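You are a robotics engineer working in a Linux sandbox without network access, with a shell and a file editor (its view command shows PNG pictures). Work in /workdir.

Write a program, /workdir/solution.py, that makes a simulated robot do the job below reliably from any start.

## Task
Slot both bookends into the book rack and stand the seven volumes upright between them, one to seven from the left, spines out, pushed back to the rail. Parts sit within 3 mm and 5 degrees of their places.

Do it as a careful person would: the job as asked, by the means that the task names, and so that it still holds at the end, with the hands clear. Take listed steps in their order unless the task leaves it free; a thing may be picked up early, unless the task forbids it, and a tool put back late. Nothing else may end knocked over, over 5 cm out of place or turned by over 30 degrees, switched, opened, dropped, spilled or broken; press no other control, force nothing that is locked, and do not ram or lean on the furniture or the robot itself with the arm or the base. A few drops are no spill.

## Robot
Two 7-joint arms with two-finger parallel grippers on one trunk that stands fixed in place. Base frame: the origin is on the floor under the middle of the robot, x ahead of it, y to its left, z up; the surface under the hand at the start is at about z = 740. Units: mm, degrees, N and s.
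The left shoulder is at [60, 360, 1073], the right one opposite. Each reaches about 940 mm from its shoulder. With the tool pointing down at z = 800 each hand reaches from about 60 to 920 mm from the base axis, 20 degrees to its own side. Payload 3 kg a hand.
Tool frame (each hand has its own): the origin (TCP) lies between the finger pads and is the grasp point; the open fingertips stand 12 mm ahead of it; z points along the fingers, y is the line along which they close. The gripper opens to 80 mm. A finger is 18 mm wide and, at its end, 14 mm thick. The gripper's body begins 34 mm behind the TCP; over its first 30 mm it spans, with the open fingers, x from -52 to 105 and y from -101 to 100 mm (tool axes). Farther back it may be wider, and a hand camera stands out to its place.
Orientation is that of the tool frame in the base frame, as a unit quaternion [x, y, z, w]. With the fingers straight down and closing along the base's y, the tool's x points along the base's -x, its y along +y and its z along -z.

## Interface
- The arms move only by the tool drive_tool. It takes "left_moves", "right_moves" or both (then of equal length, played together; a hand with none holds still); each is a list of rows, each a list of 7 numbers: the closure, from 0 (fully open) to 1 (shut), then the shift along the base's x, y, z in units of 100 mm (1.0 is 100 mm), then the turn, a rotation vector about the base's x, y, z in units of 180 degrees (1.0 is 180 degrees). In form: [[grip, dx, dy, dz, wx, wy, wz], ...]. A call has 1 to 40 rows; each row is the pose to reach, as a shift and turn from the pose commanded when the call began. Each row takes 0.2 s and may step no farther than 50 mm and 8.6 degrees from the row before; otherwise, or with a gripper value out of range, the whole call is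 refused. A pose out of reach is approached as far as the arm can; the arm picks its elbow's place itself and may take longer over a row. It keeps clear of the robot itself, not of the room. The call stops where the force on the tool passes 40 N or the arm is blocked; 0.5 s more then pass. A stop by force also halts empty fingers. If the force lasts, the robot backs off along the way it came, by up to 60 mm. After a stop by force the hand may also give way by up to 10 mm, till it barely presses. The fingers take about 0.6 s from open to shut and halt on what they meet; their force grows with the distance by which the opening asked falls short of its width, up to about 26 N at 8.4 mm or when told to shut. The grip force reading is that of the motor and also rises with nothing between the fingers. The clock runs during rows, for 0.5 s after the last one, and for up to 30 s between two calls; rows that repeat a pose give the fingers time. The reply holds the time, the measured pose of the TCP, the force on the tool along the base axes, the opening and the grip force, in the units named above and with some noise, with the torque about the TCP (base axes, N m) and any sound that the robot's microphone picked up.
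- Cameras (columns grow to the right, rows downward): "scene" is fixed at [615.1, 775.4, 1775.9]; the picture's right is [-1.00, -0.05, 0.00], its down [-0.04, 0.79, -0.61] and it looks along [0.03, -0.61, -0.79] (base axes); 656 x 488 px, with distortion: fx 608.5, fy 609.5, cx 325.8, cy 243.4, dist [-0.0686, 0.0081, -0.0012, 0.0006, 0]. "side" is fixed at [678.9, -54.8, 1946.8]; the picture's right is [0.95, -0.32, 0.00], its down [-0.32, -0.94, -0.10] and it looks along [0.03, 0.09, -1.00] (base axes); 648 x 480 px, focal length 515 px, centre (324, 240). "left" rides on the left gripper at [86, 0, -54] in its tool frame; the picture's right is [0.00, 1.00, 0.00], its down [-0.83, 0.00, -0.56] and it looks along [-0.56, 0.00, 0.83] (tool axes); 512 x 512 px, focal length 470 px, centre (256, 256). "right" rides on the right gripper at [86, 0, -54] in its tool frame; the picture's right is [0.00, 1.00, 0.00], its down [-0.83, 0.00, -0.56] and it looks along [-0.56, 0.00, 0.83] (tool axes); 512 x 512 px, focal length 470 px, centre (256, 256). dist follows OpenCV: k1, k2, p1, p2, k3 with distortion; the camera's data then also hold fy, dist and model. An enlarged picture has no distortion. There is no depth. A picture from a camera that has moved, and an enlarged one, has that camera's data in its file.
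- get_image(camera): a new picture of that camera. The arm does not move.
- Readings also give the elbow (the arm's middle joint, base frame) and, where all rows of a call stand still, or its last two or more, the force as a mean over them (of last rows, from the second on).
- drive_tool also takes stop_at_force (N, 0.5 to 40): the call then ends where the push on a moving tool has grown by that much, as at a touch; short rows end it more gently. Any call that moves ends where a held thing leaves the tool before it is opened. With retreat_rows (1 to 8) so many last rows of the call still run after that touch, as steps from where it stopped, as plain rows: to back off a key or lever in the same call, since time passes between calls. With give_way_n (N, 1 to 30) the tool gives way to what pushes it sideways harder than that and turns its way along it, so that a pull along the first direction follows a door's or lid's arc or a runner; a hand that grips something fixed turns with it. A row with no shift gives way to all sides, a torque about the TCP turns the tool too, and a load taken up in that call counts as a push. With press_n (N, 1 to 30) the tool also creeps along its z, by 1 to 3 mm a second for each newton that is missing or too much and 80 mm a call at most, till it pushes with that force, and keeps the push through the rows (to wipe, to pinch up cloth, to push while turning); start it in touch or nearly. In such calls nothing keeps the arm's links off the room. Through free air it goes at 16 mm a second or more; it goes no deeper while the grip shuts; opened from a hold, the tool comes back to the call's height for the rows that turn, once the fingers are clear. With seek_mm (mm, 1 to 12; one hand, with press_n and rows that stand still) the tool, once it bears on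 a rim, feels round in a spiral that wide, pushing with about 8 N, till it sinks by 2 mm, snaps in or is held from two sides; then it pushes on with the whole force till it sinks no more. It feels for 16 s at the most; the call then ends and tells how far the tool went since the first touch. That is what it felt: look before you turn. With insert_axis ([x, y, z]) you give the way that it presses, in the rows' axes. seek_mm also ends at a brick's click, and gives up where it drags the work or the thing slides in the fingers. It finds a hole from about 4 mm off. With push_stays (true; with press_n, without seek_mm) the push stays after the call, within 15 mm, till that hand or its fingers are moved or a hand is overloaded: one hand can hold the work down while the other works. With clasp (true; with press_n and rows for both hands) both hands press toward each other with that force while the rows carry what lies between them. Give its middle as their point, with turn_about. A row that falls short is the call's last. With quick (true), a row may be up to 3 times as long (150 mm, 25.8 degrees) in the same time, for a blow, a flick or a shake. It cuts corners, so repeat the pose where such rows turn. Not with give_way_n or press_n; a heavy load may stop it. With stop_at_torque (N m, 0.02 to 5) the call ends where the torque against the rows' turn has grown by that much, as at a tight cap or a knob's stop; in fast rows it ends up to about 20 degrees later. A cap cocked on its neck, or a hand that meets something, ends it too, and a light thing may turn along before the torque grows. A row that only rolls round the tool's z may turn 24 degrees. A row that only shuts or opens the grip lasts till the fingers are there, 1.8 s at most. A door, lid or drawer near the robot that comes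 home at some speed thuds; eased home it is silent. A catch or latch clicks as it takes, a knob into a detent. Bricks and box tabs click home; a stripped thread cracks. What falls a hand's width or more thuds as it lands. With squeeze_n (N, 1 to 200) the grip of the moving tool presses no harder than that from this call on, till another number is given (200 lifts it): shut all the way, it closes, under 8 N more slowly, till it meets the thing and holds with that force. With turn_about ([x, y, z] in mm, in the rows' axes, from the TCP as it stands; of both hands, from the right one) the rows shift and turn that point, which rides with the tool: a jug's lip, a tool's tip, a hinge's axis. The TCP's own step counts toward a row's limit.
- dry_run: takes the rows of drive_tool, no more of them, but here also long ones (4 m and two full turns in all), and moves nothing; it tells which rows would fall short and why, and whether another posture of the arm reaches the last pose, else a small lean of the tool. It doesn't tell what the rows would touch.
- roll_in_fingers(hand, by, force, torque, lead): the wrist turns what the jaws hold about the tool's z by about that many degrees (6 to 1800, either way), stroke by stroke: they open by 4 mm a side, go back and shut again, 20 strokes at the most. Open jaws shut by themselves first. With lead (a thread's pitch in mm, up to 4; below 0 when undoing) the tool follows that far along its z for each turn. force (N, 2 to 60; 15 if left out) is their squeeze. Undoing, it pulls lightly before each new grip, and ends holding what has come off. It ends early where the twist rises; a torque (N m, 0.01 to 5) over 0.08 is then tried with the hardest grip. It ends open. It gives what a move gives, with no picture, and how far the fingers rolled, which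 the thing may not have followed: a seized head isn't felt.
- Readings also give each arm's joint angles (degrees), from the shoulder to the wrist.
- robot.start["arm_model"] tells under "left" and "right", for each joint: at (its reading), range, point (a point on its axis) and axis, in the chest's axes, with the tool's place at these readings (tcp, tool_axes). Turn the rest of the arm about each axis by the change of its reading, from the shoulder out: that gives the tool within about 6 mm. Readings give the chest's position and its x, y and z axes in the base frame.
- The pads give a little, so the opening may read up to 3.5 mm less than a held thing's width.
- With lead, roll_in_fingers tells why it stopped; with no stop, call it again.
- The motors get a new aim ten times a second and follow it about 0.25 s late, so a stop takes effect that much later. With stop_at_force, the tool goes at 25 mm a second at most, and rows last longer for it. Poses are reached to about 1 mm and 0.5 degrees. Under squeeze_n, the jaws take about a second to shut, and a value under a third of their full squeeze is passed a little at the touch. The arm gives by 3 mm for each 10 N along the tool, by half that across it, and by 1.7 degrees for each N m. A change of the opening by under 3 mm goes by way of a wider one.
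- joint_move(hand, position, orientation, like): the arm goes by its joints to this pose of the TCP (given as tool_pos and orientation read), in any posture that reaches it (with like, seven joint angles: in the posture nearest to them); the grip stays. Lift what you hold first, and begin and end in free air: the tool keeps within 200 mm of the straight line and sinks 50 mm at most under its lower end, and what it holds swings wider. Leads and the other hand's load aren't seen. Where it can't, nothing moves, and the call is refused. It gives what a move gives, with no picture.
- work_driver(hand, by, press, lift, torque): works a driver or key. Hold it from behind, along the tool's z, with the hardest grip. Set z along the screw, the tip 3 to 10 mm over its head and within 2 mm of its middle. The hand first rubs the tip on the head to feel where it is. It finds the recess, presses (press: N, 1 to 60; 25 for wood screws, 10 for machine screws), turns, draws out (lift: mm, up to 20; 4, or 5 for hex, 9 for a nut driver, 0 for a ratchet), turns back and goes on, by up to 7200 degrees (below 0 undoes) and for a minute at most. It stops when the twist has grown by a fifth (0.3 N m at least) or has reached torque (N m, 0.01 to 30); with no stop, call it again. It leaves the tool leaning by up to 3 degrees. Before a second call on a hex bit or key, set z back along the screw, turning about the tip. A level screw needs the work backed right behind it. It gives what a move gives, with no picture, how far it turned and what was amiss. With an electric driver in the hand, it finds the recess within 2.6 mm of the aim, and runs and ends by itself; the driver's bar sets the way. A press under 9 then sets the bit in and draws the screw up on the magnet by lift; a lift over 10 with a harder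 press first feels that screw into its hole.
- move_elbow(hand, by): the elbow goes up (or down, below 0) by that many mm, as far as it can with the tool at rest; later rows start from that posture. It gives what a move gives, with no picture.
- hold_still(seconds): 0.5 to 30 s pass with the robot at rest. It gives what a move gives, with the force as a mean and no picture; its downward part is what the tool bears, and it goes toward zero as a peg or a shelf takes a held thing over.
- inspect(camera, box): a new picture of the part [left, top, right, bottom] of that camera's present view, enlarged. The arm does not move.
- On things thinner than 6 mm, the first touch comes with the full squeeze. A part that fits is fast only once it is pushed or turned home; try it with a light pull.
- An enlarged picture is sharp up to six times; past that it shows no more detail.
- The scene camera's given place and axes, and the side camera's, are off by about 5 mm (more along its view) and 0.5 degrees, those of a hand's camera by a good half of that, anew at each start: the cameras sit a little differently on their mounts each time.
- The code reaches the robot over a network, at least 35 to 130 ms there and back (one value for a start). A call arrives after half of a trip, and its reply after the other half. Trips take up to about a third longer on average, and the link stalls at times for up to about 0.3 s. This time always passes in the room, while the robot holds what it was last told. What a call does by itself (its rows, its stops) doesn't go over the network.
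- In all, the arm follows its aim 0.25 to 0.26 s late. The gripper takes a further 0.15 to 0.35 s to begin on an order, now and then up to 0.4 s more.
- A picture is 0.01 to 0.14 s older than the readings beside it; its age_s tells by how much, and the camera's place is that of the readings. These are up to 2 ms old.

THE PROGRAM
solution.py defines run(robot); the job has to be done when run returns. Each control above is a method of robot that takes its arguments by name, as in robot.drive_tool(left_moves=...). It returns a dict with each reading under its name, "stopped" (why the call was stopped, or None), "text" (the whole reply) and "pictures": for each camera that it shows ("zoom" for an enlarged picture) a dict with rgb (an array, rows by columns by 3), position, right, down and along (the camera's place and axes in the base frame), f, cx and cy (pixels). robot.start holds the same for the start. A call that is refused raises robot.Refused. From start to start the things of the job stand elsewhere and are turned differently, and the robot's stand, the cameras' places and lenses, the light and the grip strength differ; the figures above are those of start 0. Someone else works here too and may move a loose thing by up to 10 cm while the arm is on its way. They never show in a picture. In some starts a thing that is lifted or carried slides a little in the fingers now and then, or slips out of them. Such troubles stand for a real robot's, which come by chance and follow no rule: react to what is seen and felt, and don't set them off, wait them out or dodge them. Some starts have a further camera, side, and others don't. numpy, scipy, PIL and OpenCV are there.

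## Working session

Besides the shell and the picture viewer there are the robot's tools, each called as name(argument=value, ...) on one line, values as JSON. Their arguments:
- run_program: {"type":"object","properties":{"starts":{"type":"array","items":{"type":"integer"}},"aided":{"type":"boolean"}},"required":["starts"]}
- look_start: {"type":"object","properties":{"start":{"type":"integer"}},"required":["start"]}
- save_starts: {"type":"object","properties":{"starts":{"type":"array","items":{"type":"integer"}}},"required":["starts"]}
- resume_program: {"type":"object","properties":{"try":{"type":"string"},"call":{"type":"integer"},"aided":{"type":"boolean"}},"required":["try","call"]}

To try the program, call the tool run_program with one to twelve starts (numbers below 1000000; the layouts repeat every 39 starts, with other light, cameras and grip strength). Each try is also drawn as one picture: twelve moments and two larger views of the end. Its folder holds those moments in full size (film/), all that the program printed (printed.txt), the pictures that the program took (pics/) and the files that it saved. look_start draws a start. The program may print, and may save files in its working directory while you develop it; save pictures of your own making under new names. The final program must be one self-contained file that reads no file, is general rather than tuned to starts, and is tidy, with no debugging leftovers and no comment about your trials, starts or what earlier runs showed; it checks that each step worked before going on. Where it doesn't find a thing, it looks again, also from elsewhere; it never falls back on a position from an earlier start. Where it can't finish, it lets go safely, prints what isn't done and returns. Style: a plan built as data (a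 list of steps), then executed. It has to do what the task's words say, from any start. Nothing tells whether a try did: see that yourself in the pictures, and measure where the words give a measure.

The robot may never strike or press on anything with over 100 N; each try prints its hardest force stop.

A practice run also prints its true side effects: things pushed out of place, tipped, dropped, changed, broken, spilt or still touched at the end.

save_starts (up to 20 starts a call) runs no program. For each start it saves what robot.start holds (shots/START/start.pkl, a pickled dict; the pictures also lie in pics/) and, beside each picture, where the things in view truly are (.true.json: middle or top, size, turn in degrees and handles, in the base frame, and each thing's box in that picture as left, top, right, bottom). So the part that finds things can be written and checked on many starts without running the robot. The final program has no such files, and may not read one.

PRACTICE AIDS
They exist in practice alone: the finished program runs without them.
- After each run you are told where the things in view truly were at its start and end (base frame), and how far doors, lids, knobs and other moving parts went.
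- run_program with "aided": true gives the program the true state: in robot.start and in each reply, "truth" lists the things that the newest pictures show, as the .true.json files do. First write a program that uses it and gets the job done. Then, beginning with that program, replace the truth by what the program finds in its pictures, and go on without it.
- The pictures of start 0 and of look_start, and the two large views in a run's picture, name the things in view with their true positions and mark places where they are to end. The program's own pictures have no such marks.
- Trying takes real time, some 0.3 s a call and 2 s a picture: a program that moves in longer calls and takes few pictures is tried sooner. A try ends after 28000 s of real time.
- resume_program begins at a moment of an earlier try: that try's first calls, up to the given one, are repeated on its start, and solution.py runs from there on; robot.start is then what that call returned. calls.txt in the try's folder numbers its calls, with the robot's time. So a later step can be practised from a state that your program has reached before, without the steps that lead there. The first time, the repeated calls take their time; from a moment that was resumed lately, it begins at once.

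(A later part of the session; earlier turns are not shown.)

```bash
cd /workdir; ls; ls src dev runs | head -100; cat src/10_head.py src/20_view.py
```

```text
dev
pics
runs
shots
solution.py
src
start0
summ.py
summ.txt
dev:
cam.py
exp_base.py
lib.py
mounts009.pkl
sheet.py
t_cal.py
truth.py

runs:
002_start1
004_start32
005_start32
006_start32
007_start32
008_start32
009_start40
009_start45
009_start50
009_start53
009_start56
009_start62
009_start72
009_start77

src:
10_head.py
20_view.py
30_rack.py
"""Slots two bookends into a book rack and stands seven volumes between them.

The rack is first set down where both hands reach it. The volumes lie spine up, so
one hand lifts each by the spine and passes it to the other, which stands it on the
rack a little proud of the row and then pushes it back to the rail.

Frames (mm, degrees). Rack: origin on the table under its middle, x to the right as
seen from its front, y toward the rail, z up. Volume and bookend: origin in the middle,
x through the thickness, y from spine to fore-edge, z from foot to top.
"""
import itertools

import cv2
import numpy as np
from scipy.ndimage import gaussian_filter1d, maximum_filter
from scipy.optimize import least_squares, minimize
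from scipy.spatial.transform import Rotation

HANDS = ("left", "right")
SIDE = {"left": 1, "right": -1}
OTHER = {"left": "right", "right": "left"}

TABLE = 740.0
RACK_HALF = (115.0, 68.0)
DECK, RAIL_TOP, RAIL_FACE = 28.0, 68.0, 54.0
SLOT_X, SLOT_Y, SLOT_HALF, SLOT_FLOOR = 83.0, 0.0, (1.3, 51.0), 8.0
RACK_BEVEL = 1.2
HOLDER_FLOOR, HOLDER_PITCH = 8.0, 49.0
PLATE = np.array([2.0, 100.0, 165.0])
BOOK_DEPTH, BOOK_HEIGHT = 105.0, 150.0
THICKNESS = {1: 22.0, 2: 19.0, 3: 26.0, 4: 21.0, 5: 24.0, 6: 18.0, 7: 27.0}
COLOUR = {1: (165, 45, 45), 2: (225, 125, 45), 3: (210, 185, 45), 4: (55, 125, 70),
          5: (55, 150, 165), 6: (45, 85, 170), 7: (115, 75, 180)}


class Trouble(Exception):
    """A step did not work and could not be put right."""


# ---------------------------------------------------------------- poses

def shift(x=0.0, y=0.0, z=0.0):
    pose = np.eye(4)
    pose[:3, 3] = x, y, z
    return pose


def turn(axis, degrees):
    pose = np.eye(4)
    pose[:3, :3] = Rotation.from_euler(axis, degrees, degrees=True).as_matrix()
    return pose


def twist(six):
    """The pose given by a shift and a rotation vector."""
    pose = shift(*six[:3])
    pose[:3, :3] = Rotation.from_rotvec(six[3:], degrees=True).as_matrix()
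    return pose


def on_table(x, y, yaw, z=TABLE):
    return shift(x, y, z) @ turn("z", yaw)


def yaw_of(pose):
    return np.degrees(np.arctan2(pose[1, 0], pose[0, 0]))


def wrap(degrees):
    return (degrees + 180.0) % 360.0 - 180.0


def inverse(pose):
    return np.linalg.inv(pose)


def carry(pose, points):
    return np.asarray(points, float) @ pose[:3, :3].T + pose[:3, 3]


def difference(start, end):
    """Shift and rotation vector, in base axes, from one pose to another."""
    spin = Rotation.from_matrix(end[:3, :3] @ start[:3, :3].T).as_rotvec(degrees=True)
    return np.concatenate([end[:3, 3] - start[:3, 3], spin])


def moved(pose, six):
    """The pose after a shift and a turn about its own origin, in base axes."""
    out = twist(np.asarray(six, float))
    out[:3, :3] = out[:3, :3] @ pose[:3, :3]
    out[:3, 3] += pose[:3, 3]
    return out


def apart(a, b):
    six = difference(a, b)
    return np.linalg.norm(six[:3]), np.linalg.norm(six[3:])


def box(pose, size, centre=(0, 0, 0)):
    return pose @ shift(*centre), np.asarray(size, float) / 2


DOWN = turn("y", 180)


# ---------------------------------------------------------------- pictures

class View:
    """One picture with its camera. `mount` corrects the camera's given pose."""

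    def __init__(self, picture, camera, mount=None, blockers=()):
        self.camera = camera
        self.rgb = np.asarray(picture["rgb"], np.float32)
        axes = np.column_stack([picture["right"], picture["down"], picture["along"]])
        self.given = shift(*picture["position"])
        self.given[:3, :3] = Rotation.from_matrix(axes).as_matrix()
        self.focal = np.array([picture["f"], picture.get("fy", picture["f"])], float)
        self.centre = np.array([picture["cx"], picture["cy"]], float) - 0.5
        self.dist = picture.get("dist")
        self.blockers = list(blockers)
        self.correct(np.zeros(6) if mount is None else mount)

    def correct(self, mount):
        self.pose = self.given @ twist(mount)
        self.eye = self.pose[:3, 3]

    def project(self, points):
        local = (points - self.eye) @ self.pose[:3, :3]
        flat = local[..., :2] / np.maximum(local[..., 2:], 1e-3)
        if self.dist is not None:
            k1, k2, p1, p2, k3 = self.dist
            x, y = flat[..., 0], flat[..., 1]
            r = np.minimum(x * x + y * y, 1.0)
            s = 1 + r * (k1 + r * (k2 + r * k3))
            flat = np.stack([x * s + 2 * p1 * x * y + p2 * (r + 2 * x * x),
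                             y * s + 2 * p2 * x * y + p1 * (r + 2 * y * y)], -1)
        return flat * self.focal + self.centre

    def sample(self, pixels, image=None):
        pixels = np.clip(pixels, -9, 9999).astype(np.float32)
        return cv2.remap(self.rgb if image is None else image, pixels, None,
                         cv2.INTER_LINEAR, borderMode=cv2.BORDER_REPLICATE)

    def inside(self, pixels, margin=2):
        limit = np.array(self.rgb.shape[1::-1]) - 1 - margin
        return ((pixels > margin) & (pixels < limit)).all(-1)

    def hidden(self, points, boxes, beyond=False):
        """Whether the sight line to each point (or on past it) meets one of the boxes."""
        hit = np.zeros(points.shape[:-1], bool)
        for pose, half in boxes:
            eye = (self.eye - pose[:3, 3]) @ pose[:3, :3]
            ray = (points - self.eye) @ pose[:3, :3]
            ray = np.where(np.abs(ray) < 1e-9, 1e-9, ray)
            a, b = (-half - eye) / ray, (half - eye) / ray
            enter, leave = np.minimum(a, b).max(-1), np.maximum(a, b).min(-1)
            hit |= (enter < leave) & (leave > 0) & (beyond | (enter < 1))
        return hit

    def shows(self, points, boxes=(), margin=2):
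        return (self.inside(self.project(points), margin)
                & ~self.hidden(points, self.blockers + list(boxes)))

    def plan(self, xs, ys, z):
        """The picture redrawn on a level grid, and which cells of it are in view."""
        grid = np.stack([*np.meshgrid(xs, ys, indexing="ij"), np.full((len(xs), len(ys)), z)], -1)
        return self.sample(self.project(grid)), self.shows(grid)


def finger_boxes(tool, opening):
    boxes = []
    for s in (1, -1):
        boxes.append(box(tool, (23, 19, 24), (0, s * (opening / 2 + 7.5), 2)))
        boxes.append(box(tool, (27, 29, 32), (0, s * (opening / 2 + 14), -24)))
    return boxes


def outline(view, pose, size, centre=(0, 0, 0), bevel=0.0, spacing=5.0):
    """Points on the outline of a box as the camera sees it, in the frame of `pose`,
    each with its edge's direction and the outward direction."""
    half, centre = np.asarray(size, float) / 2 - bevel, np.asarray(centre, float)
    eye = carry(inverse(pose), view.eye) - centre
    found = [np.zeros((0, 3, 3))]
    for k in range(3):
        i, j = (k + 1) % 3, (k + 2) % 3
        count = int((2 * half[k] - 3) // spacing)
        for si, sj in itertools.product((1, -1), repeat=2):
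            if count < 1 or (si * eye[i] > half[i]) == (sj * eye[j] > half[j]):
                continue
            corner, along = np.zeros(3), np.eye(3)[k]
            corner[i], corner[j] = si * half[i], sj * half[j]
            out = np.cross(along, eye - corner)
            out *= np.sign(out @ corner) / np.linalg.norm(out)
            steps = (np.arange(count) - (count - 1) / 2) * spacing
            points = centre + corner + bevel * out + steps[:, None] * along
            found.append(np.stack(np.broadcast_arrays(points, along, out), 1))
    return np.concatenate(found)


def find_edges(view, image, pose, marks, reach, least):
    """Looks across each outline point for the place where `image` falls off outward.
    Returns the points that have one, the pixel found and the direction of search."""
    if not len(marks):
        return np.zeros((0, 3)), np.zeros((0, 2)), np.zeros((0, 2))
    at, ahead, outside = (view.project(carry(pose, marks[:, 0] + step))
                          for step in (0, marks[:, 1], marks[:, 2]))
    along = (ahead - at) / np.maximum(np.linalg.norm(ahead - at, axis=1, keepdims=True), 1e-6)
    normal = along[:, ::-1] * (1, -1)
    normal *= np.sign(((outside - at) * normal).sum(1, keepdims=True))
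    offsets = np.arange(-reach - 1, reach + 1.01, 0.5)
    line = at[:, None] + offsets[:, None] * normal[:, None]
    profile = np.mean([view.sample(line + k * along[:, None], image) for k in (-2, -1, 0, 1, 2)], 0)
    fall = -2 * gaussian_filter1d(profile, 1.5, axis=1, order=1, mode="nearest")
    best = (fall * (1 - 0.5 * (offsets / (reach + 1)) ** 2))[:, 1:-1].argmax(1) + 1
    rows = np.arange(len(best))
    best = np.clip(best + np.argmax([fall[rows, best + k] for k in (-1, 0, 1)], 0) - 1, 1, len(offsets) - 2)
    a, b, c = (fall[rows, best + k] for k in (-1, 0, 1))
    place = offsets[best] + 0.25 * (a - c) / np.minimum(a - 2 * b + c, -1e-6)
    good = (b > least) & (b >= a) & (b >= c)
    return marks[good, 0], (at + place[:, None] * normal)[good], normal[good]


def edge_errors(view, pose, edges):
    points, pixels, normals = edges
    return ((view.project(carry(pose, points)) - pixels) * normals).sum(1)


def robust(errors, scale):
    """Errors reshaped so that their squares level off for outliers."""
    return np.sign(errors) * scale * np.sqrt(np.log1p((errors / scale) ** 2))
```

```bash
cd /workdir; cat src/30_rack.py dev/lib.py dev/t_cal.py dev/exp_base.py dev/truth.py; cat solution.py
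```

```text
# ---------------------------------------------------------------- seeing the rack

RACK_PARTS = [((2 * RACK_HALF[0], 2 * RACK_HALF[1], DECK), (0, 0, DECK / 2)),
              ((2 * RACK_HALF[0], RACK_HALF[1] - RAIL_FACE, RAIL_TOP),
               (0, (RACK_HALF[1] + RAIL_FACE) / 2, RAIL_TOP / 2))]


def rack_boxes(rack, shrink=0.0):
    return [box(rack, np.array(size) - 2 * shrink, centre) for size, centre in RACK_PARTS]


def rack_edges(view, rack, reach, others=()):
    """Edges found on the rack's outline and on the lips of its slots, and how many of
    each were looked for."""
    rim = np.concatenate([outline(view, rack, *part, bevel=RACK_BEVEL) for part in RACK_PARTS])
    rim = rim[rim[:, 0, 2] > 3]
    rim = rim[~view.hidden(carry(rack, rim[:, 0] + 1.5 * rim[:, 2]), rack_boxes(rack), beyond=True)]
    lips = []
    for s in (1, -1):
        inner, outer = SLOT_X - SLOT_HALF[0], SLOT_X + SLOT_HALF[0]
        for a, b in ((0, s * inner), (s * outer, s * RACK_HALF[0])):
            marks = outline(view, rack, (abs(b - a), 2 * SLOT_HALF[1] - 8, DECK),
                            ((a + b) / 2, SLOT_Y, DECK / 2), RACK_BEVEL)
            lips.append(marks[(np.abs(marks[:, 0, 0] - s * SLOT_X) < 3) & (marks[:, 1, 1] > 0.5)
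                              & (marks[:, 0, 2] > DECK - 3)])
    lips = np.concatenate(lips)
    red, green, blue = np.moveaxis(view.rgb, 2, 0)
    found, counts = [], []
    for marks, image in ((rim, red - blue), (lips, green)):
        marks = marks[view.shows(carry(rack, marks[:, 0]), [*others, *rack_boxes(rack, 1.5)], 4)]
        found.append(find_edges(view, image, rack, marks, reach, 2.5))
        counts.append(len(marks))
    return found, counts


def fit_rack(views, rack, reaches=(12, 6, 3), others=(), mounts=None):
    """Fits the rack's place to the pictures, and with `mounts` the hand cameras' poses too.
    Returns the pose and the shares of outline and of slot lips that were confirmed."""
    names = sorted({view.camera for view in views} & set(mounts or ()))
    spread = np.tile([2, 2, 2, 0.3, 0.3, 0.3], len(names))
    start = [rack[0, 3], rack[1, 3], yaw_of(rack)]
    x = np.concatenate([start, *[mounts[name] for name in names]])

    def errors(x):
        for k, name in enumerate(names):
            for view in views:
                if view.camera == name:
                    view.correct(x[3 + 6 * k:9 + 6 * k])
        return [np.concatenate([edge_errors(view, on_table(*x[:3]), edges[kind])
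                                for view, (edges, _) in zip(views, seen)]) for kind in (0, 1)]

    for reach in reaches:
        seen = [rack_edges(view, on_table(*x[:3]), reach, others) for view in views]
        x = least_squares(lambda x: np.concatenate([robust(np.concatenate(errors(x)), reach / 6),
                                                    x[3:] / spread, (x[:3] - start) * 0.02]), x).x
    asked = np.sum([counts for _, counts in seen], 0)
    shares = [(np.abs(e) < 1.5).sum() / max(n, 12) for e, n in zip(errors(x), asked)]
    for k, name in enumerate(names):
        mounts[name] = x[3 + 6 * k:9 + 6 * k]
    return on_table(*x[:3]), shares

import glob,pickle,sys
src=''.join(open(f).read() for f in sorted(glob.glob('/workdir/src/*.py')))
exec(compile(src,'src','exec'))
np.set_printoptions(precision=2,suppress=True,linewidth=170)
from PIL import Image
CAM_IN_TOOL=shift(86,0,-54); CAM_IN_TOOL[:3,:3]=np.array([[0,1,0],[-.8277,0,-.5611],[-.5611,0,.8277]]).T
def ld(f,hand,mount=None,opening=80):
    p,T=pickle.load(open(f,'rb')); v=View(p,hand,mount); v.blockers=finger_boxes(v.given@inverse(CAM_IN_TOOL),opening); return v,T
def tr(T,name): return [t for t in T if t['name']==name][0]
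exec(open('/workdir/dev/lib.py').read())
import time,collections
acc=collections.defaultdict(list); M={}
for s in (40,45,50,53,56,62,72,77):
    vs=[]
    for h in HANDS:
        for k in range(3):
            v,T=ld(f'runs/009_start{s}/rack_{h}{k}.pkl',h); vs.append(v)
    t=tr(T,'book rack'); r0=on_table(*t['centre'][:2],t['yaw']); t0=time.time()
    m={h:np.zeros(6) for h in HANDS}
    r,sh=fit_rack(vs,r0,(10,5,3,2),mounts=m); M[s]=m
    E=[]
    for v in vs:
        ed,c=rack_edges(v,r,2)
        for kind in (0,1):
            e=edge_errors(v,r,ed[kind]); E+=list(e)
            for P,ee in zip(ed[kind][0],e):
                mm=ee*np.linalg.norm(carry(r,P)-v.eye)/470
                key=('lip','in' if abs(P[0])<SLOT_X else 'out') if kind else ('end' if abs(P[0])>113.2 else '', 'front' if P[1]<-66 else 'back' if P[1]>66 else 'railface' if 53<P[1]<55.5 and P[2]>30 else '', 'deck' if 26<P[2]<28.1 else 'top' if P[2]>66 else '')
                acc[key].append(mm)
    print(s,difference(r0,r)[[0,1,5]],np.array(sh),m['left'],m['right'],'med %.2f'%np.median(np.abs(E)),'%.1fs'%(time.time()-t0))
for k,v in sorted(acc.items()):
    if len(v)>30: print(k,len(v),'model outside by %.2f mm, mad %.2f'%(np.median(v),np.median(np.abs(v-np.median(v)))))
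pickle.dump(M,open('dev/mounts009.pkl','wb'))
import numpy as np, pickle
from scipy.spatial.transform import Rotation as Rot
np.set_printoptions(precision=2,suppress=True)
def Rz(d): return Rot.from_euler('z',d,degrees=True).as_matrix()
def Ry(d): return Rot.from_euler('y',d,degrees=True).as_matrix()
def Rx(d): return Rot.from_euler('x',d,degrees=True).as_matrix()
DOWN=np.diag([-1.,1,-1])
def find(truth,name): return [t for t in truth if t['name']==name]
class B:
    def __init__(s,robot):
        s.r=robot; s.last=robot.start; s.g={'left':0.,'right':0.}
    def pose(s,h):
        return np.array(s.last[h+'_tool_pos']),Rot.from_quat(s.last[h+'_orientation']).as_matrix()
    def extra(s):
        return [x for x in s.last['text'].split('\n') if not x.startswith(('left_','right_','clock','chest','left joints','right joints'))]
    def move(s,h,p=None,R=None,g=None,step=40,ang=8,hold=0,q=False,**kw):
        p0,R0=s.pose(h)
        p=p0 if p is None else np.array(p,float); R=R0 if R is None else R
        if g is not None: s.g[h]=g
        w=Rot.from_matrix(R@R0.T).as_rotvec(degrees=True); d=p-p0
        n=int(max(1,np.ceil(np.linalg.norm(d)/step),np.ceil(np.linalg.norm(w)/ang)))
        rows=[[s.g[h],*(d*k/n/100),*(w*k/n/180)] for k in range(1,n+1)]
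        rows+= [rows[-1]]*hold
        s.last=l=s.r.drive_tool(**{h+'_moves':rows},**kw)
        p1,R1=s.pose(h)
        if not q or l['stopped']: print(h[0],p,'err',p1-p,Rot.from_matrix(R1@R.T).as_rotvec(degrees=True),'F',l[h+'_ft_force'],'T',l[h+'_torque'],'w',l[h+'_gripper_width'],[e[:90] for e in s.extra()])
        return l
    def fine(s,h,p,R,n=3,**kw):
        for i in range(n): s.move(h,p,R,hold=1,q=i<n-1,**kw)
    def pic(s,cam,name,box=None):
        r=s.r.get_image(camera=cam) if box is None else s.r.inspect(camera=cam,box=box)
        p=list(r['pictures'].values())[0]
        pickle.dump((p,r.get('truth')),open(name+'.pkl','wb'))
        return r
    def still(s,h,t=2):
        r=s.r.hold_still(seconds=t); s.last=r; print('   still',r[h+'_tool_pos'],r[h+'_ft_force'],r[h+'_torque'],r[h+'_gripper_width'])
    def truth(s,name,cam='scene'):
        return [{k:v for k,v in t.items() if k in('centre','yaw','tilt','foot_top_z')} for t in find(s.r.get_image(camera=cam)['truth'],name)]
import json,glob,pickle,numpy as np
def load(s):
    th={}
    for f in glob.glob(f'/workdir/shots/{s}/pics/*.true.json'):
        for t in json.load(open(f))['things']:
            n=t['name']
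            if n=='slot-in bookend': n+=' L' if t['centre'][1]>0 else ' R'
            th[n]=t
    return th,pickle.load(open(f'/workdir/shots/{s}/start.pkl','rb'))
import numpy as np, pickle
from scipy.spatial.transform import Rotation as Rot
np.set_printoptions(precision=2,suppress=True)
def Rz(d): return Rot.from_euler('z',d,degrees=True).as_matrix()
def Ry(d): return Rot.from_euler('y',d,degrees=True).as_matrix()
def Rx(d): return Rot.from_euler('x',d,degrees=True).as_matrix()
DOWN=np.diag([-1.,1,-1])
def find(truth,name): return [t for t in truth if t['name']==name]
class B:
    def __init__(s,robot):
        s.r=robot; s.last=robot.start; s.g={'left':0.,'right':0.}
    def pose(s,h):
        return np.array(s.last[h+'_tool_pos']),Rot.from_quat(s.last[h+'_orientation']).as_matrix()
    def extra(s):
        return [x for x in s.last['text'].split('\n') if not x.startswith(('left_','right_','clock','chest','left joints','right joints'))]
    def move(s,h,p=None,R=None,g=None,step=40,ang=8,hold=0,q=False,**kw):
        p0,R0=s.pose(h)
        p=p0 if p is None else np.array(p,float); R=R0 if R is None else R
        if g is not None: s.g[h]=g
        w=Rot.from_matrix(R@R0.T).as_rotvec(degrees=True); d=p-p0
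        n=int(max(1,np.ceil(np.linalg.norm(d)/step),np.ceil(np.linalg.norm(w)/ang)))
        rows=[[s.g[h],*(d*k/n/100),*(w*k/n/180)] for k in range(1,n+1)]
        rows+= [rows[-1]]*hold
        s.last=l=s.r.drive_tool(**{h+'_moves':rows},**kw)
        p1,R1=s.pose(h)
        if not q or l['stopped']: print(h[0],p,'err',p1-p,Rot.from_matrix(R1@R.T).as_rotvec(degrees=True),'F',l[h+'_ft_force'],'T',l[h+'_torque'],'w',l[h+'_gripper_width'],[e[:90] for e in s.extra()])
        return l
    def fine(s,h,p,R,n=3,**kw):
        for i in range(n): s.move(h,p,R,hold=1,q=i<n-1,**kw)
    def pic(s,cam,name,box=None):
        r=s.r.get_image(camera=cam) if box is None else s.r.inspect(camera=cam,box=box)
        p=list(r['pictures'].values())[0]
        pickle.dump((p,r.get('truth')),open(name+'.pkl','wb'))
        return r
    def still(s,h,t=2):
        r=s.r.hold_still(seconds=t); s.last=r; print('   still',r[h+'_tool_pos'],r[h+'_ft_force'],r[h+'_torque'],r[h+'_gripper_width'])
    def truth(s,name,cam='scene'):
        return [{k:v for k,v in t.items() if k in('centre','yaw','tilt','foot_top_z')} for t in find(s.r.get_image(camera=cam)['truth'],name)]
def run(robot):
    b=B(robot); T=robot.start['truth']
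    for h,s in (('left',1),('right',-1)):
        p=b.pose(h)[0]; b.move(h,[p[0],p[1]+s*60,1150],q=True)
    TT={}
    for h,s in (('left',1),('right',-1)):
        b.move(h,[500,s*240,1230],Ry(20)@DOWN,hold=2,q=True)
    for h in ('left','right'):
        for t in b.pic(h,'survey_'+h)['truth']: TT[t['name']+(('L' if t['centre'][1]>0 else 'R') if 'bookend' in t['name'] else '')]=t
    for t in T: TT.setdefault(t['name']+(('L' if t['centre'][1]>0 else 'R') if 'bookend' in t['name'] else ''),t)
    for h,s,names in (('left',1,['orange volume','purple volume']),('right',-1,['red volume','yellow volume'])):
        e=TT['slot-in bookend'+h[0].upper()]; c=np.array(e['centre'])*[1,1,0]; Q=Rz(e['yaw']+90)
        b.move(h,c+Q@[0,s*40,1030],Q@Rz(-s*70)@DOWN,hold=2,q=True); b.pic(h,'end_'+h)
        b.move(h,c+Q@[-10,s*45,990],Q@DOWN,hold=2,q=True); b.pic(h,'end2_'+h)
        for n in names:
            e=TT[n]; c=np.array(e['centre'])*[1,1,0]
            b.move(h,c+Q@[-20,0,965],Q@DOWN,g=.5,hold=2,q=True); b.pic(h,'book_'+n.split()[0])
        c=np.array(TT['book rack']['centre'])*[1,1,0]
        b.move(h,[550,s*240,1050],DOWN,g=0,q=True)
        for k,psi in enumerate((15,-35,-75)):
            R=Rz(s*psi)@Ry(-5)@DOWN
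            along=R@[-.56,0,.83]; cam=c+[0,0,770]-along*(360,330,300)[k]
            b.move(h,cam-R@[86,0,-54],R,hold=2,q=True); b.pic(h,f'rack_{h}{k}')
        b.move(h,[450,s*400,1100],DOWN,q=True)
```

```bash
cd /workdir; cat summ.txt | head -130
```

```text
== 0 ['scene', 'right', 'left', 'side'] [344.6, 668.6, 1026.4] [558.2, -229.7, 1086.6] [0.0, 0.2, 1072.9] [ 615.1  775.4 1775.9]
    book rack        [796.0, 62.0, 774.0] [230.0, 136.0, 68.0] 36.0 0 [740.0, 808.0] 
    slot-in bookend  [745.0, 410.0, 830.0] [2.0, 100.0, 165.0] -64.0 1 [748.0, 913.0] 
    teal volume      [767.0, 364.0, 800.0] [24.0, 105.0, 150.0] -64.0 90 [748.0, 853.0] 
    orange volume    [789.0, 320.0, 800.0] [19.0, 105.0, 150.0] -64.0 90 [748.0, 853.0] 
    purple volume    [810.0, 276.0, 800.0] [27.0, 105.0, 150.0] -64.0 90 [748.0, 853.0] 
    yellow volume    [657.0, -122.0, 800.0] [26.0, 105.0, 150.0] -97.0 90 [748.0, 853.0] 
    blue volume      [652.0, -171.0, 800.0] [18.0, 105.0, 150.0] -97.0 90 [748.0, 853.0] 
    red volume       [646.0, -220.0, 800.0] [22.0, 105.0, 150.0] -97.0 90 [748.0, 853.0] 
    green volume     [640.0, -268.0, 800.0] [21.0, 105.0, 150.0] -97.0 90 [748.0, 853.0] 
    slot-in bookend  [634.0, -319.0, 830.0] [2.0, 100.0, 165.0] -97.0 1 [748.0, 913.0] 
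    long book holder [646.0, -220.0, 755.0] [249.0, 160.0, 30.0] -97.0 0 [740.0, 770.0] 
== 1 ['scene', 'right', 'left', 'side'] [498.5, 209.9, 1085.7] [616.2, -205.1, 1051.0] [0.1, -0.0, 1073.0] [ 646.8  704.5 1423.3]
    book rack        [805.0, 46.0, 774.0] [230.0, 136.0, 68.0] 123.0 0 [740.0, 808.0] 
    slot-in bookend  [703.0, 384.0, 830.0] [2.0, 100.0, 165.0] -85.0 1 [748.0, 913.0] 
    teal volume      [707.0, 333.0, 800.0] [24.0, 105.0, 150.0] -85.0 90 [748.0, 853.0] 
    orange volume    [712.0, 284.0, 800.0] [19.0, 105.0, 150.0] -85.0 90 [748.0, 853.0] 
    purple volume    [716.0, 236.0, 800.0] [27.0, 105.0, 150.0] -85.0 90 [748.0, 853.0] 
    yellow volume    [650.0, -155.0, 800.0] [26.0, 105.0, 150.0] -101.0 90 [748.0, 853.0] 
    blue volume      [640.0, -203.0, 800.0] [18.0, 105.0, 150.0] -101.0 90 [748.0, 853.0] 
    red volume       [631.0, -251.0, 800.0] [22.0, 105.0, 150.0] -101.0 90 [748.0, 853.0] 
    green volume     [621.0, -299.0, 800.0] [21.0, 105.0, 150.0] -101.0 90 [748.0, 853.0] 
    slot-in bookend  [611.0, -349.0, 830.0] [2.0, 100.0, 165.0] -101.0 1 [748.0, 913.0] 
    long book holder [631.0, -251.0, 755.0] [249.0, 160.0, 30.0] -101.0 0 [740.0, 770.0] 
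    book card        [800.0, -255.0, 740.0] None None None None {'corners': [[838.0, -318.0, 740.0], [838.0, -192.0, 740.0], [762.0, -192.0, 740.0], [762.0, -318.0, 740.0]], 'top_z': 741.0}
    small book holde [709.0, 309.0, 755.0] [200.0, 160.0, 30.0] -85.0 0 [740.0, 770.0] 
    ink pad          [830.0, -400.0, 748.0] [110.0, 144.0, 16.0] -90.0 0 [740.0, 756.0] 
    book card        [910.0, -245.0, 740.0] None None None None {'corners': [[948.0, -308.0, 740.0], [948.0, -181.0, 740.0], [872.0, -182.0, 740.0], [872.0, -308.0, 740.0]], 'top_z': 741.0}
    rubber stamp     [800.0, -500.0, 779.0] [62.0, 32.0, 78.0] -82.0 0 [740.0, 818.0] 
== 2 ['scene', 'right', 'left', 'side'] [677.5, 151.6, 1100.4] [461.8, -242.7, 1056.0] [-0.1, -0.1, 1073.1] [1226.8  335.9 1369.5]
    book rack        [781.0, -63.0, 774.0] [230.0, 136.0, 68.0] 118.0 0 [740.0, 808.0] 
    slot-in bookend  [575.0, 283.0, 830.0] [2.0, 100.0, 165.0] -87.0 1 [748.0, 913.0] 
    teal volume      [578.0, 232.0, 800.0] [24.0, 105.0, 150.0] -87.0 90 [748.0, 853.0] 
    orange volume    [580.0, 183.0, 800.0] [19.0, 105.0, 150.0] -87.0 90 [748.0, 853.0] 
    purple volume    [583.0, 134.0, 800.0] [27.0, 105.0, 150.0] -87.0 90 [748.0, 853.0] 
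    yellow volume    [527.0, -178.0, 800.0] [26.0, 105.0, 150.0] -81.0 90 [748.0, 853.0] 
    blue volume      [535.0, -227.0, 800.0] [18.0, 105.0, 150.0] -81.0 90 [748.0, 853.0] 
    red volume       [543.0, -275.0, 800.0] [22.0, 105.0, 150.0] -81.0 90 [748.0, 853.0] 
    green volume     [551.0, -323.0, 800.0] [21.0, 105.0, 150.0] -81.0 90 [748.0, 853.0] 
    slot-in bookend  [559.0, -374.0, 830.0] [2.0, 100.0, 165.0] -81.0 1 [748.0, 913.0] 
    long book holder [543.0, -275.0, 755.0] [249.0, 160.0, 30.0] -81.0 0 [740.0, 770.0] 
    small book holde [579.0, 208.0, 755.0] [200.0, 160.0, 30.0] -87.0 0 [740.0, 770.0] 
    book card        [750.0, -355.0, 740.0] None None None None {'corners': [[788.0, -418.0, 740.0], [788.0, -292.0, 740.0], [712.0, -292.0, 740.0], [712.0, -418.0, 740.0]], 'top_z': 741.0}
== 3 ['scene', 'right', 'left', 'side'] [528.4, 160.0, 1010.5] [473.5, -345.6, 1061.9] [-0.0, -0.1, 1072.8] [1021.1  166.3 1657.8]
    book rack        [752.0, -52.0, 774.0] [230.0, 136.0, 68.0] 79.0 0 [740.0, 808.0] 
    slot-in bookend  [524.0, 217.0, 830.0] [2.0, 100.0, 165.0] -91.0 1 [748.0, 913.0] 
    teal volume      [523.0, 166.0, 800.0] [24.0, 105.0, 150.0] -91.0 90 [748.0, 853.0] 
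    orange volume    [521.0, 117.0, 800.0] [19.0, 105.0, 150.0] -91.0 90 [748.0, 853.0] 
    purple volume    [520.0, 68.0, 800.0] [27.0, 105.0, 150.0] -91.0 90 [748.0, 853.0] 
    yellow volume    [592.0, -282.0, 800.0] [26.0, 105.0, 150.0] -103.0 90 [748.0, 853.0] 
    blue volume      [582.0, -330.0, 800.0] [18.0, 105.0, 150.0] -103.0 90 [748.0, 853.0] 
    red volume       [571.0, -377.0, 800.0] [22.0, 105.0, 150.0] -103.0 90 [748.0, 853.0] 
    green volume     [560.0, -425.0, 800.0] [21.0, 105.0, 150.0] -103.0 90 [748.0, 853.0] 
    slot-in bookend  [549.0, -475.0, 830.0] [2.0, 100.0, 165.0] -103.0 1 [748.0, 913.0] 
    small book holde [522.0, 142.0, 755.0] [200.0, 160.0, 30.0] -91.0 0 [740.0, 770.0] 
    long book holder [571.0, -377.0, 755.0] [249.0, 160.0, 30.0] -103.0 0 [740.0, 770.0] 
    book card        [750.0, -355.0, 740.0] None None None None {'corners': [[788.0, -418.0, 740.0], [788.0, -292.0, 740.0], [712.0, -292.0, 740.0], [712.0, -418.0, 740.0]], 'top_z': 741.0}
== 4 ['scene', 'right', 'left', 'side'] [657.2, 236.7, 998.4] [598.0, -187.2, 1056.4] [-0.1, 0.1, 1073.2] [1268.8   16.5 1589.2]
    book rack        [805.0, 61.0, 774.0] [230.0, 136.0, 68.0] -174.0 0 [740.0, 808.0] 
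    slot-in bookend  [680.0, 389.0, 830.0] [2.0, 100.0, 165.0] -89.0 1 [748.0, 913.0] 
    teal volume      [681.0, 338.0, 800.0] [24.0, 105.0, 150.0] -89.0 90 [748.0, 853.0] 
    orange volume    [681.0, 289.0, 800.0] [19.0, 105.0, 150.0] -89.0 90 [748.0, 853.0] 
    purple volume    [682.0, 240.0, 800.0] [27.0, 105.0, 150.0] -89.0 90 [748.0, 853.0] 
    yellow volume    [666.0, -201.0, 800.0] [26.0, 105.0, 150.0] -84.0 90 [748.0, 853.0] 
    blue volume      [671.0, -250.0, 800.0] [18.0, 105.0, 150.0] -84.0 90 [748.0, 853.0] 
    red volume       [677.0, -299.0, 800.0] [22.0, 105.0, 150.0] -84.0 90 [748.0, 853.0] 
    green volume     [682.0, -348.0, 800.0] [21.0, 105.0, 150.0] -84.0 90 [748.0, 853.0] 
    slot-in bookend  [688.0, -398.0, 830.0] [2.0, 100.0, 165.0] -84.0 1 [748.0, 913.0] 
    small book holde [681.0, 314.0, 755.0] [200.0, 160.0, 30.0] -89.0 0 [740.0, 770.0] 
    long book holder [677.0, -299.0, 755.0] [249.0, 160.0, 30.0] -84.0 0 [740.0, 770.0] 
    book card        [850.0, -255.0, 740.0] None None None None {'corners': [[888.0, -319.0, 740.0], [888.0, -192.0, 740.0], [812.0, -192.0, 740.0], [812.0, -319.0, 740.0]], 'top_z': 741.0}
== 5 ['scene', 'right', 'left', 'side'] [598.8, 250.6, 1081.4] [500.7, -177.7, 1072.9] [0.1, -0.0, 1073.0] [1421.2   23.5 1375.9]
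    book rack        [839.0, 56.0, 774.0] [230.0, 136.0, 68.0] 20.0 0 [740.0, 808.0] 
    slot-in bookend  [722.0, 353.0, 830.0] [2.0, 100.0, 165.0] -88.0 1 [748.0, 913.0] 
    teal volume      [724.0, 303.0, 800.0] [24.0, 105.0, 150.0] -88.0 90 [748.0, 853.0] 
    orange volume    [725.0, 254.0, 800.0] [19.0, 105.0, 150.0] -88.0 90 [748.0, 853.0] 
    purple volume    [727.0, 205.0, 800.0] [27.0, 105.0, 150.0] -88.0 90 [748.0, 853.0] 
    yellow volume    [697.0, -140.0, 800.0] [26.0, 105.0, 150.0] -86.0 90 [748.0, 853.0] 
    blue volume      [700.0, -189.0, 800.0] [18.0, 105.0, 150.0] -86.0 90 [748.0, 853.0] 
    red volume       [704.0, -238.0, 800.0] [22.0, 105.0, 150.0] -86.0 90 [748.0, 853.0] 
    green volume     [707.0, -286.0, 800.0] [21.0, 105.0, 150.0] -86.0 90 [748.0, 853.0] 
    slot-in bookend  [711.0, -337.0, 830.0] [2.0, 100.0, 165.0] -86.0 1 [748.0, 913.0] 
    small book holde [724.0, 278.0, 755.0] [200.0, 160.0, 30.0] -88.0 0 [740.0, 770.0] 
    long book holder [704.0, -238.0, 755.0] [249.0, 160.0, 30.0] -86.0 0 [740.0, 770.0] 
== 6 ['scene', 'right', 'left', 'side'] [600.7, 223.5, 1021.0] [500.9, -250.3, 1081.2] [-0.0, 0.1, 1073.0] [ 991.7 -507.7 1481.2]
    book rack        [825.0, 20.0, 774.0] [230.0, 136.0, 68.0] -1.0 0 [740.0, 808.0] 
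    slot-in bookend  [686.0, 316.0, 830.0] [2.0, 100.0, 165.0] -79.0 1 [748.0, 913.0] 
    teal volume      [695.0, 266.0, 800.0] [24.0, 105.0, 150.0] -79.0 90 [748.0, 853.0] 
    orange volume    [705.0, 218.0, 800.0] [19.0, 105.0, 150.0] -79.0 90 [748.0, 853.0] 
    purple volume    [714.0, 170.0, 800.0] [27.0, 105.0, 150.0] -79.0 90 [748.0, 853.0] 
    yellow volume    [678.0, -109.0, 800.0] [26.0, 105.0, 150.0] -100.0 90 [748.0, 853.0] 
    blue volume      [670.0, -157.0, 800.0] [18.0, 105.0, 150.0] -100.0 90 [748.0, 853.0] 
    red volume       [662.0, -206.0, 800.0] [22.0, 105.0, 150.0] -100.0 90 [748.0, 853.0] 
    green volume     [654.0, -254.0, 800.0] [21.0, 105.0, 150.0] -100.0 90 [748.0, 853.0] 
    slot-in bookend  [646.0, -304.0, 830.0] [2.0, 100.0, 165.0] -100.0 1 [748.0, 913.0] 
    small book holde [700.0, 242.0, 755.0] [200.0, 160.0, 30.0] -79.0 0 [740.0, 770.0] 
    long book holder [662.0, -206.0, 755.0] [249.0, 160.0, 30.0] -100.0 0 [740.0, 770.0] 
== 7 ['scene', 'right', 'left', 'side'] [620.8, 228.8, 999.6] [572.9, -312.4, 1066.4] [0.2, -0.1, 1072.9] [1293.2  -62.5 1386.9]
    book rack        [757.0, 9.0, 774.0] [230.0, 136.0, 68.0] -92.0 0 [740.0, 808.0] 
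    slot-in bookend  [681.0, 329.0, 830.0] [2.0, 100.0, 165.0] -87.0 1 [748.0, 913.0] 
    teal volume      [684.0, 279.0, 800.0] [24.0, 105.0, 150.0] -87.0 90 [748.0, 853.0] 
    orange volume    [687.0, 230.0, 800.0] [19.0, 105.0, 150.0] -87.0 90 [748.0, 853.0] 
    purple volume    [689.0, 181.0, 800.0] [27.0, 105.0, 150.0] -87.0 90 [748.0, 853.0] 
    yellow volume    [592.0, -199.0, 800.0] [26.0, 105.0, 150.0] -81.0 90 [748.0, 853.0] 
    blue volume      [600.0, -247.0, 800.0] [18.0, 105.0, 150.0] -81.0 90 [748.0, 853.0] 
    red volume       [608.0, -295.0, 800.0] [22.0, 105.0, 150.0] -81.0 90 [748.0, 853.0] 
    green volume     [616.0, -344.0, 800.0] [21.0, 105.0, 150.0] -81.0 90 [748.0, 853.0] 
    slot-in bookend  [624.0, -394.0, 830.0] [2.0, 100.0, 165.0] -81.0 1 [748.0, 913.0] 
    small book holde [685.0, 254.0, 755.0] [200.0, 160.0, 30.0] -87.0 0 [740.0, 770.0] 
    long book holder [608.0, -295.0, 755.0] [249.0, 160.0, 30.0] -81.0 0 [740.0, 770.0] 
    book card        [800.0, -305.0, 740.0] None None None None {'corners': [[838.0, -369.0, 740.0], [838.0, -242.0, 740.0], [762.0, -242.0, 740.0], [762.0, -369.0, 740.0]], 'top_z': 741.0}
    ink pad          [830.0, -450.0, 748.0] [110.0, 144.0, 16.0] -90.0 0 [740.0, 756.0] 
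    rubber stamp     [800.0, -550.0, 779.0] [62.0, 32.0, 78.0] -82.0 0 [740.0, 818.0] 
== 8 ['scene', 'right', 'left', 'side'] [552.1, 286.3, 1038.6] [601.7, -179.8, 1005.3] [-0.1, 0.1, 1072.9] [ 669.3  524.  1606.1]
    book rack        [760.0, 68.0, 774.0] [230.0, 136.0, 68.0] 150.0 0 [740.0, 808.0] 
    slot-in bookend  [777.0, 395.0, 830.0] [2.0, 100.0, 165.0] -76.0 1 [748.0, 913.0] 
    teal volume      [789.0, 346.0, 800.0] [24.0, 105.0, 150.0] -76.0 90 [748.0, 853.0] 
    orange volume    [801.0, 298.0, 800.0] [19.0, 105.0, 150.0] -76.0 90 [748.0, 853.0] 
    purple volume    [813.0, 251.0, 800.0] [27.0, 105.0, 150.0] -76.0 90 [748.0, 853.0] 
    yellow volume    [752.0, -121.0, 800.0] [26.0, 105.0, 150.0] -107.0 90 [748.0, 853.0] 
    blue volume      [738.0, -167.0, 800.0] [18.0, 105.0, 150.0] -107.0 90 [748.0, 853.0] 
    red volume       [724.0, -214.0, 800.0] [22.0, 105.0, 150.0] -107.0 90 [748.0, 853.0] 
    green volume     [709.0, -261.0, 800.0] [21.0, 105.0, 150.0] -107.0 90 [748.0, 853.0] 
    slot-in bookend  [694.0, -310.0, 830.0] [2.0, 100.0, 165.0] -107.0 1 [748.0, 913.0] 
    long book holder [724.0, -214.0, 755.0] [249.0, 160.0, 30.0] -107.0 0 [740.0, 770.0] 
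    small book holde [795.0, 322.0, 755.0] [200.0, 160.0, 30.0] -76.0 0 [740.0, 770.0] 
    book card        [900.0, -205.0, 740.0] None None None None {'corners': [[938.0, -268.0, 740.0], [938.0, -142.0, 740.0], [862.0, -142.0, 740.0], [862.0, -268.0, 740.0]], 'top_z': 741.0}
    ink pad          [930.0, -350.0, 748.0] [110.0, 144.0, 16.0] -90.0 0 [740.0, 756.0] 
== 9 ['scene', 'right', 'left', 'side'] [502.2, 225.8, 1100.2] [569.4, -228.7, 1087.3] [0.1, -0.0, 1072.9] [ 101.1 -574.8 1429.7]
    book rack        [616.0, 15.0, 774.0] [230.0, 136.0, 68.0] 135.0 0 [740.0, 808.0] 
```

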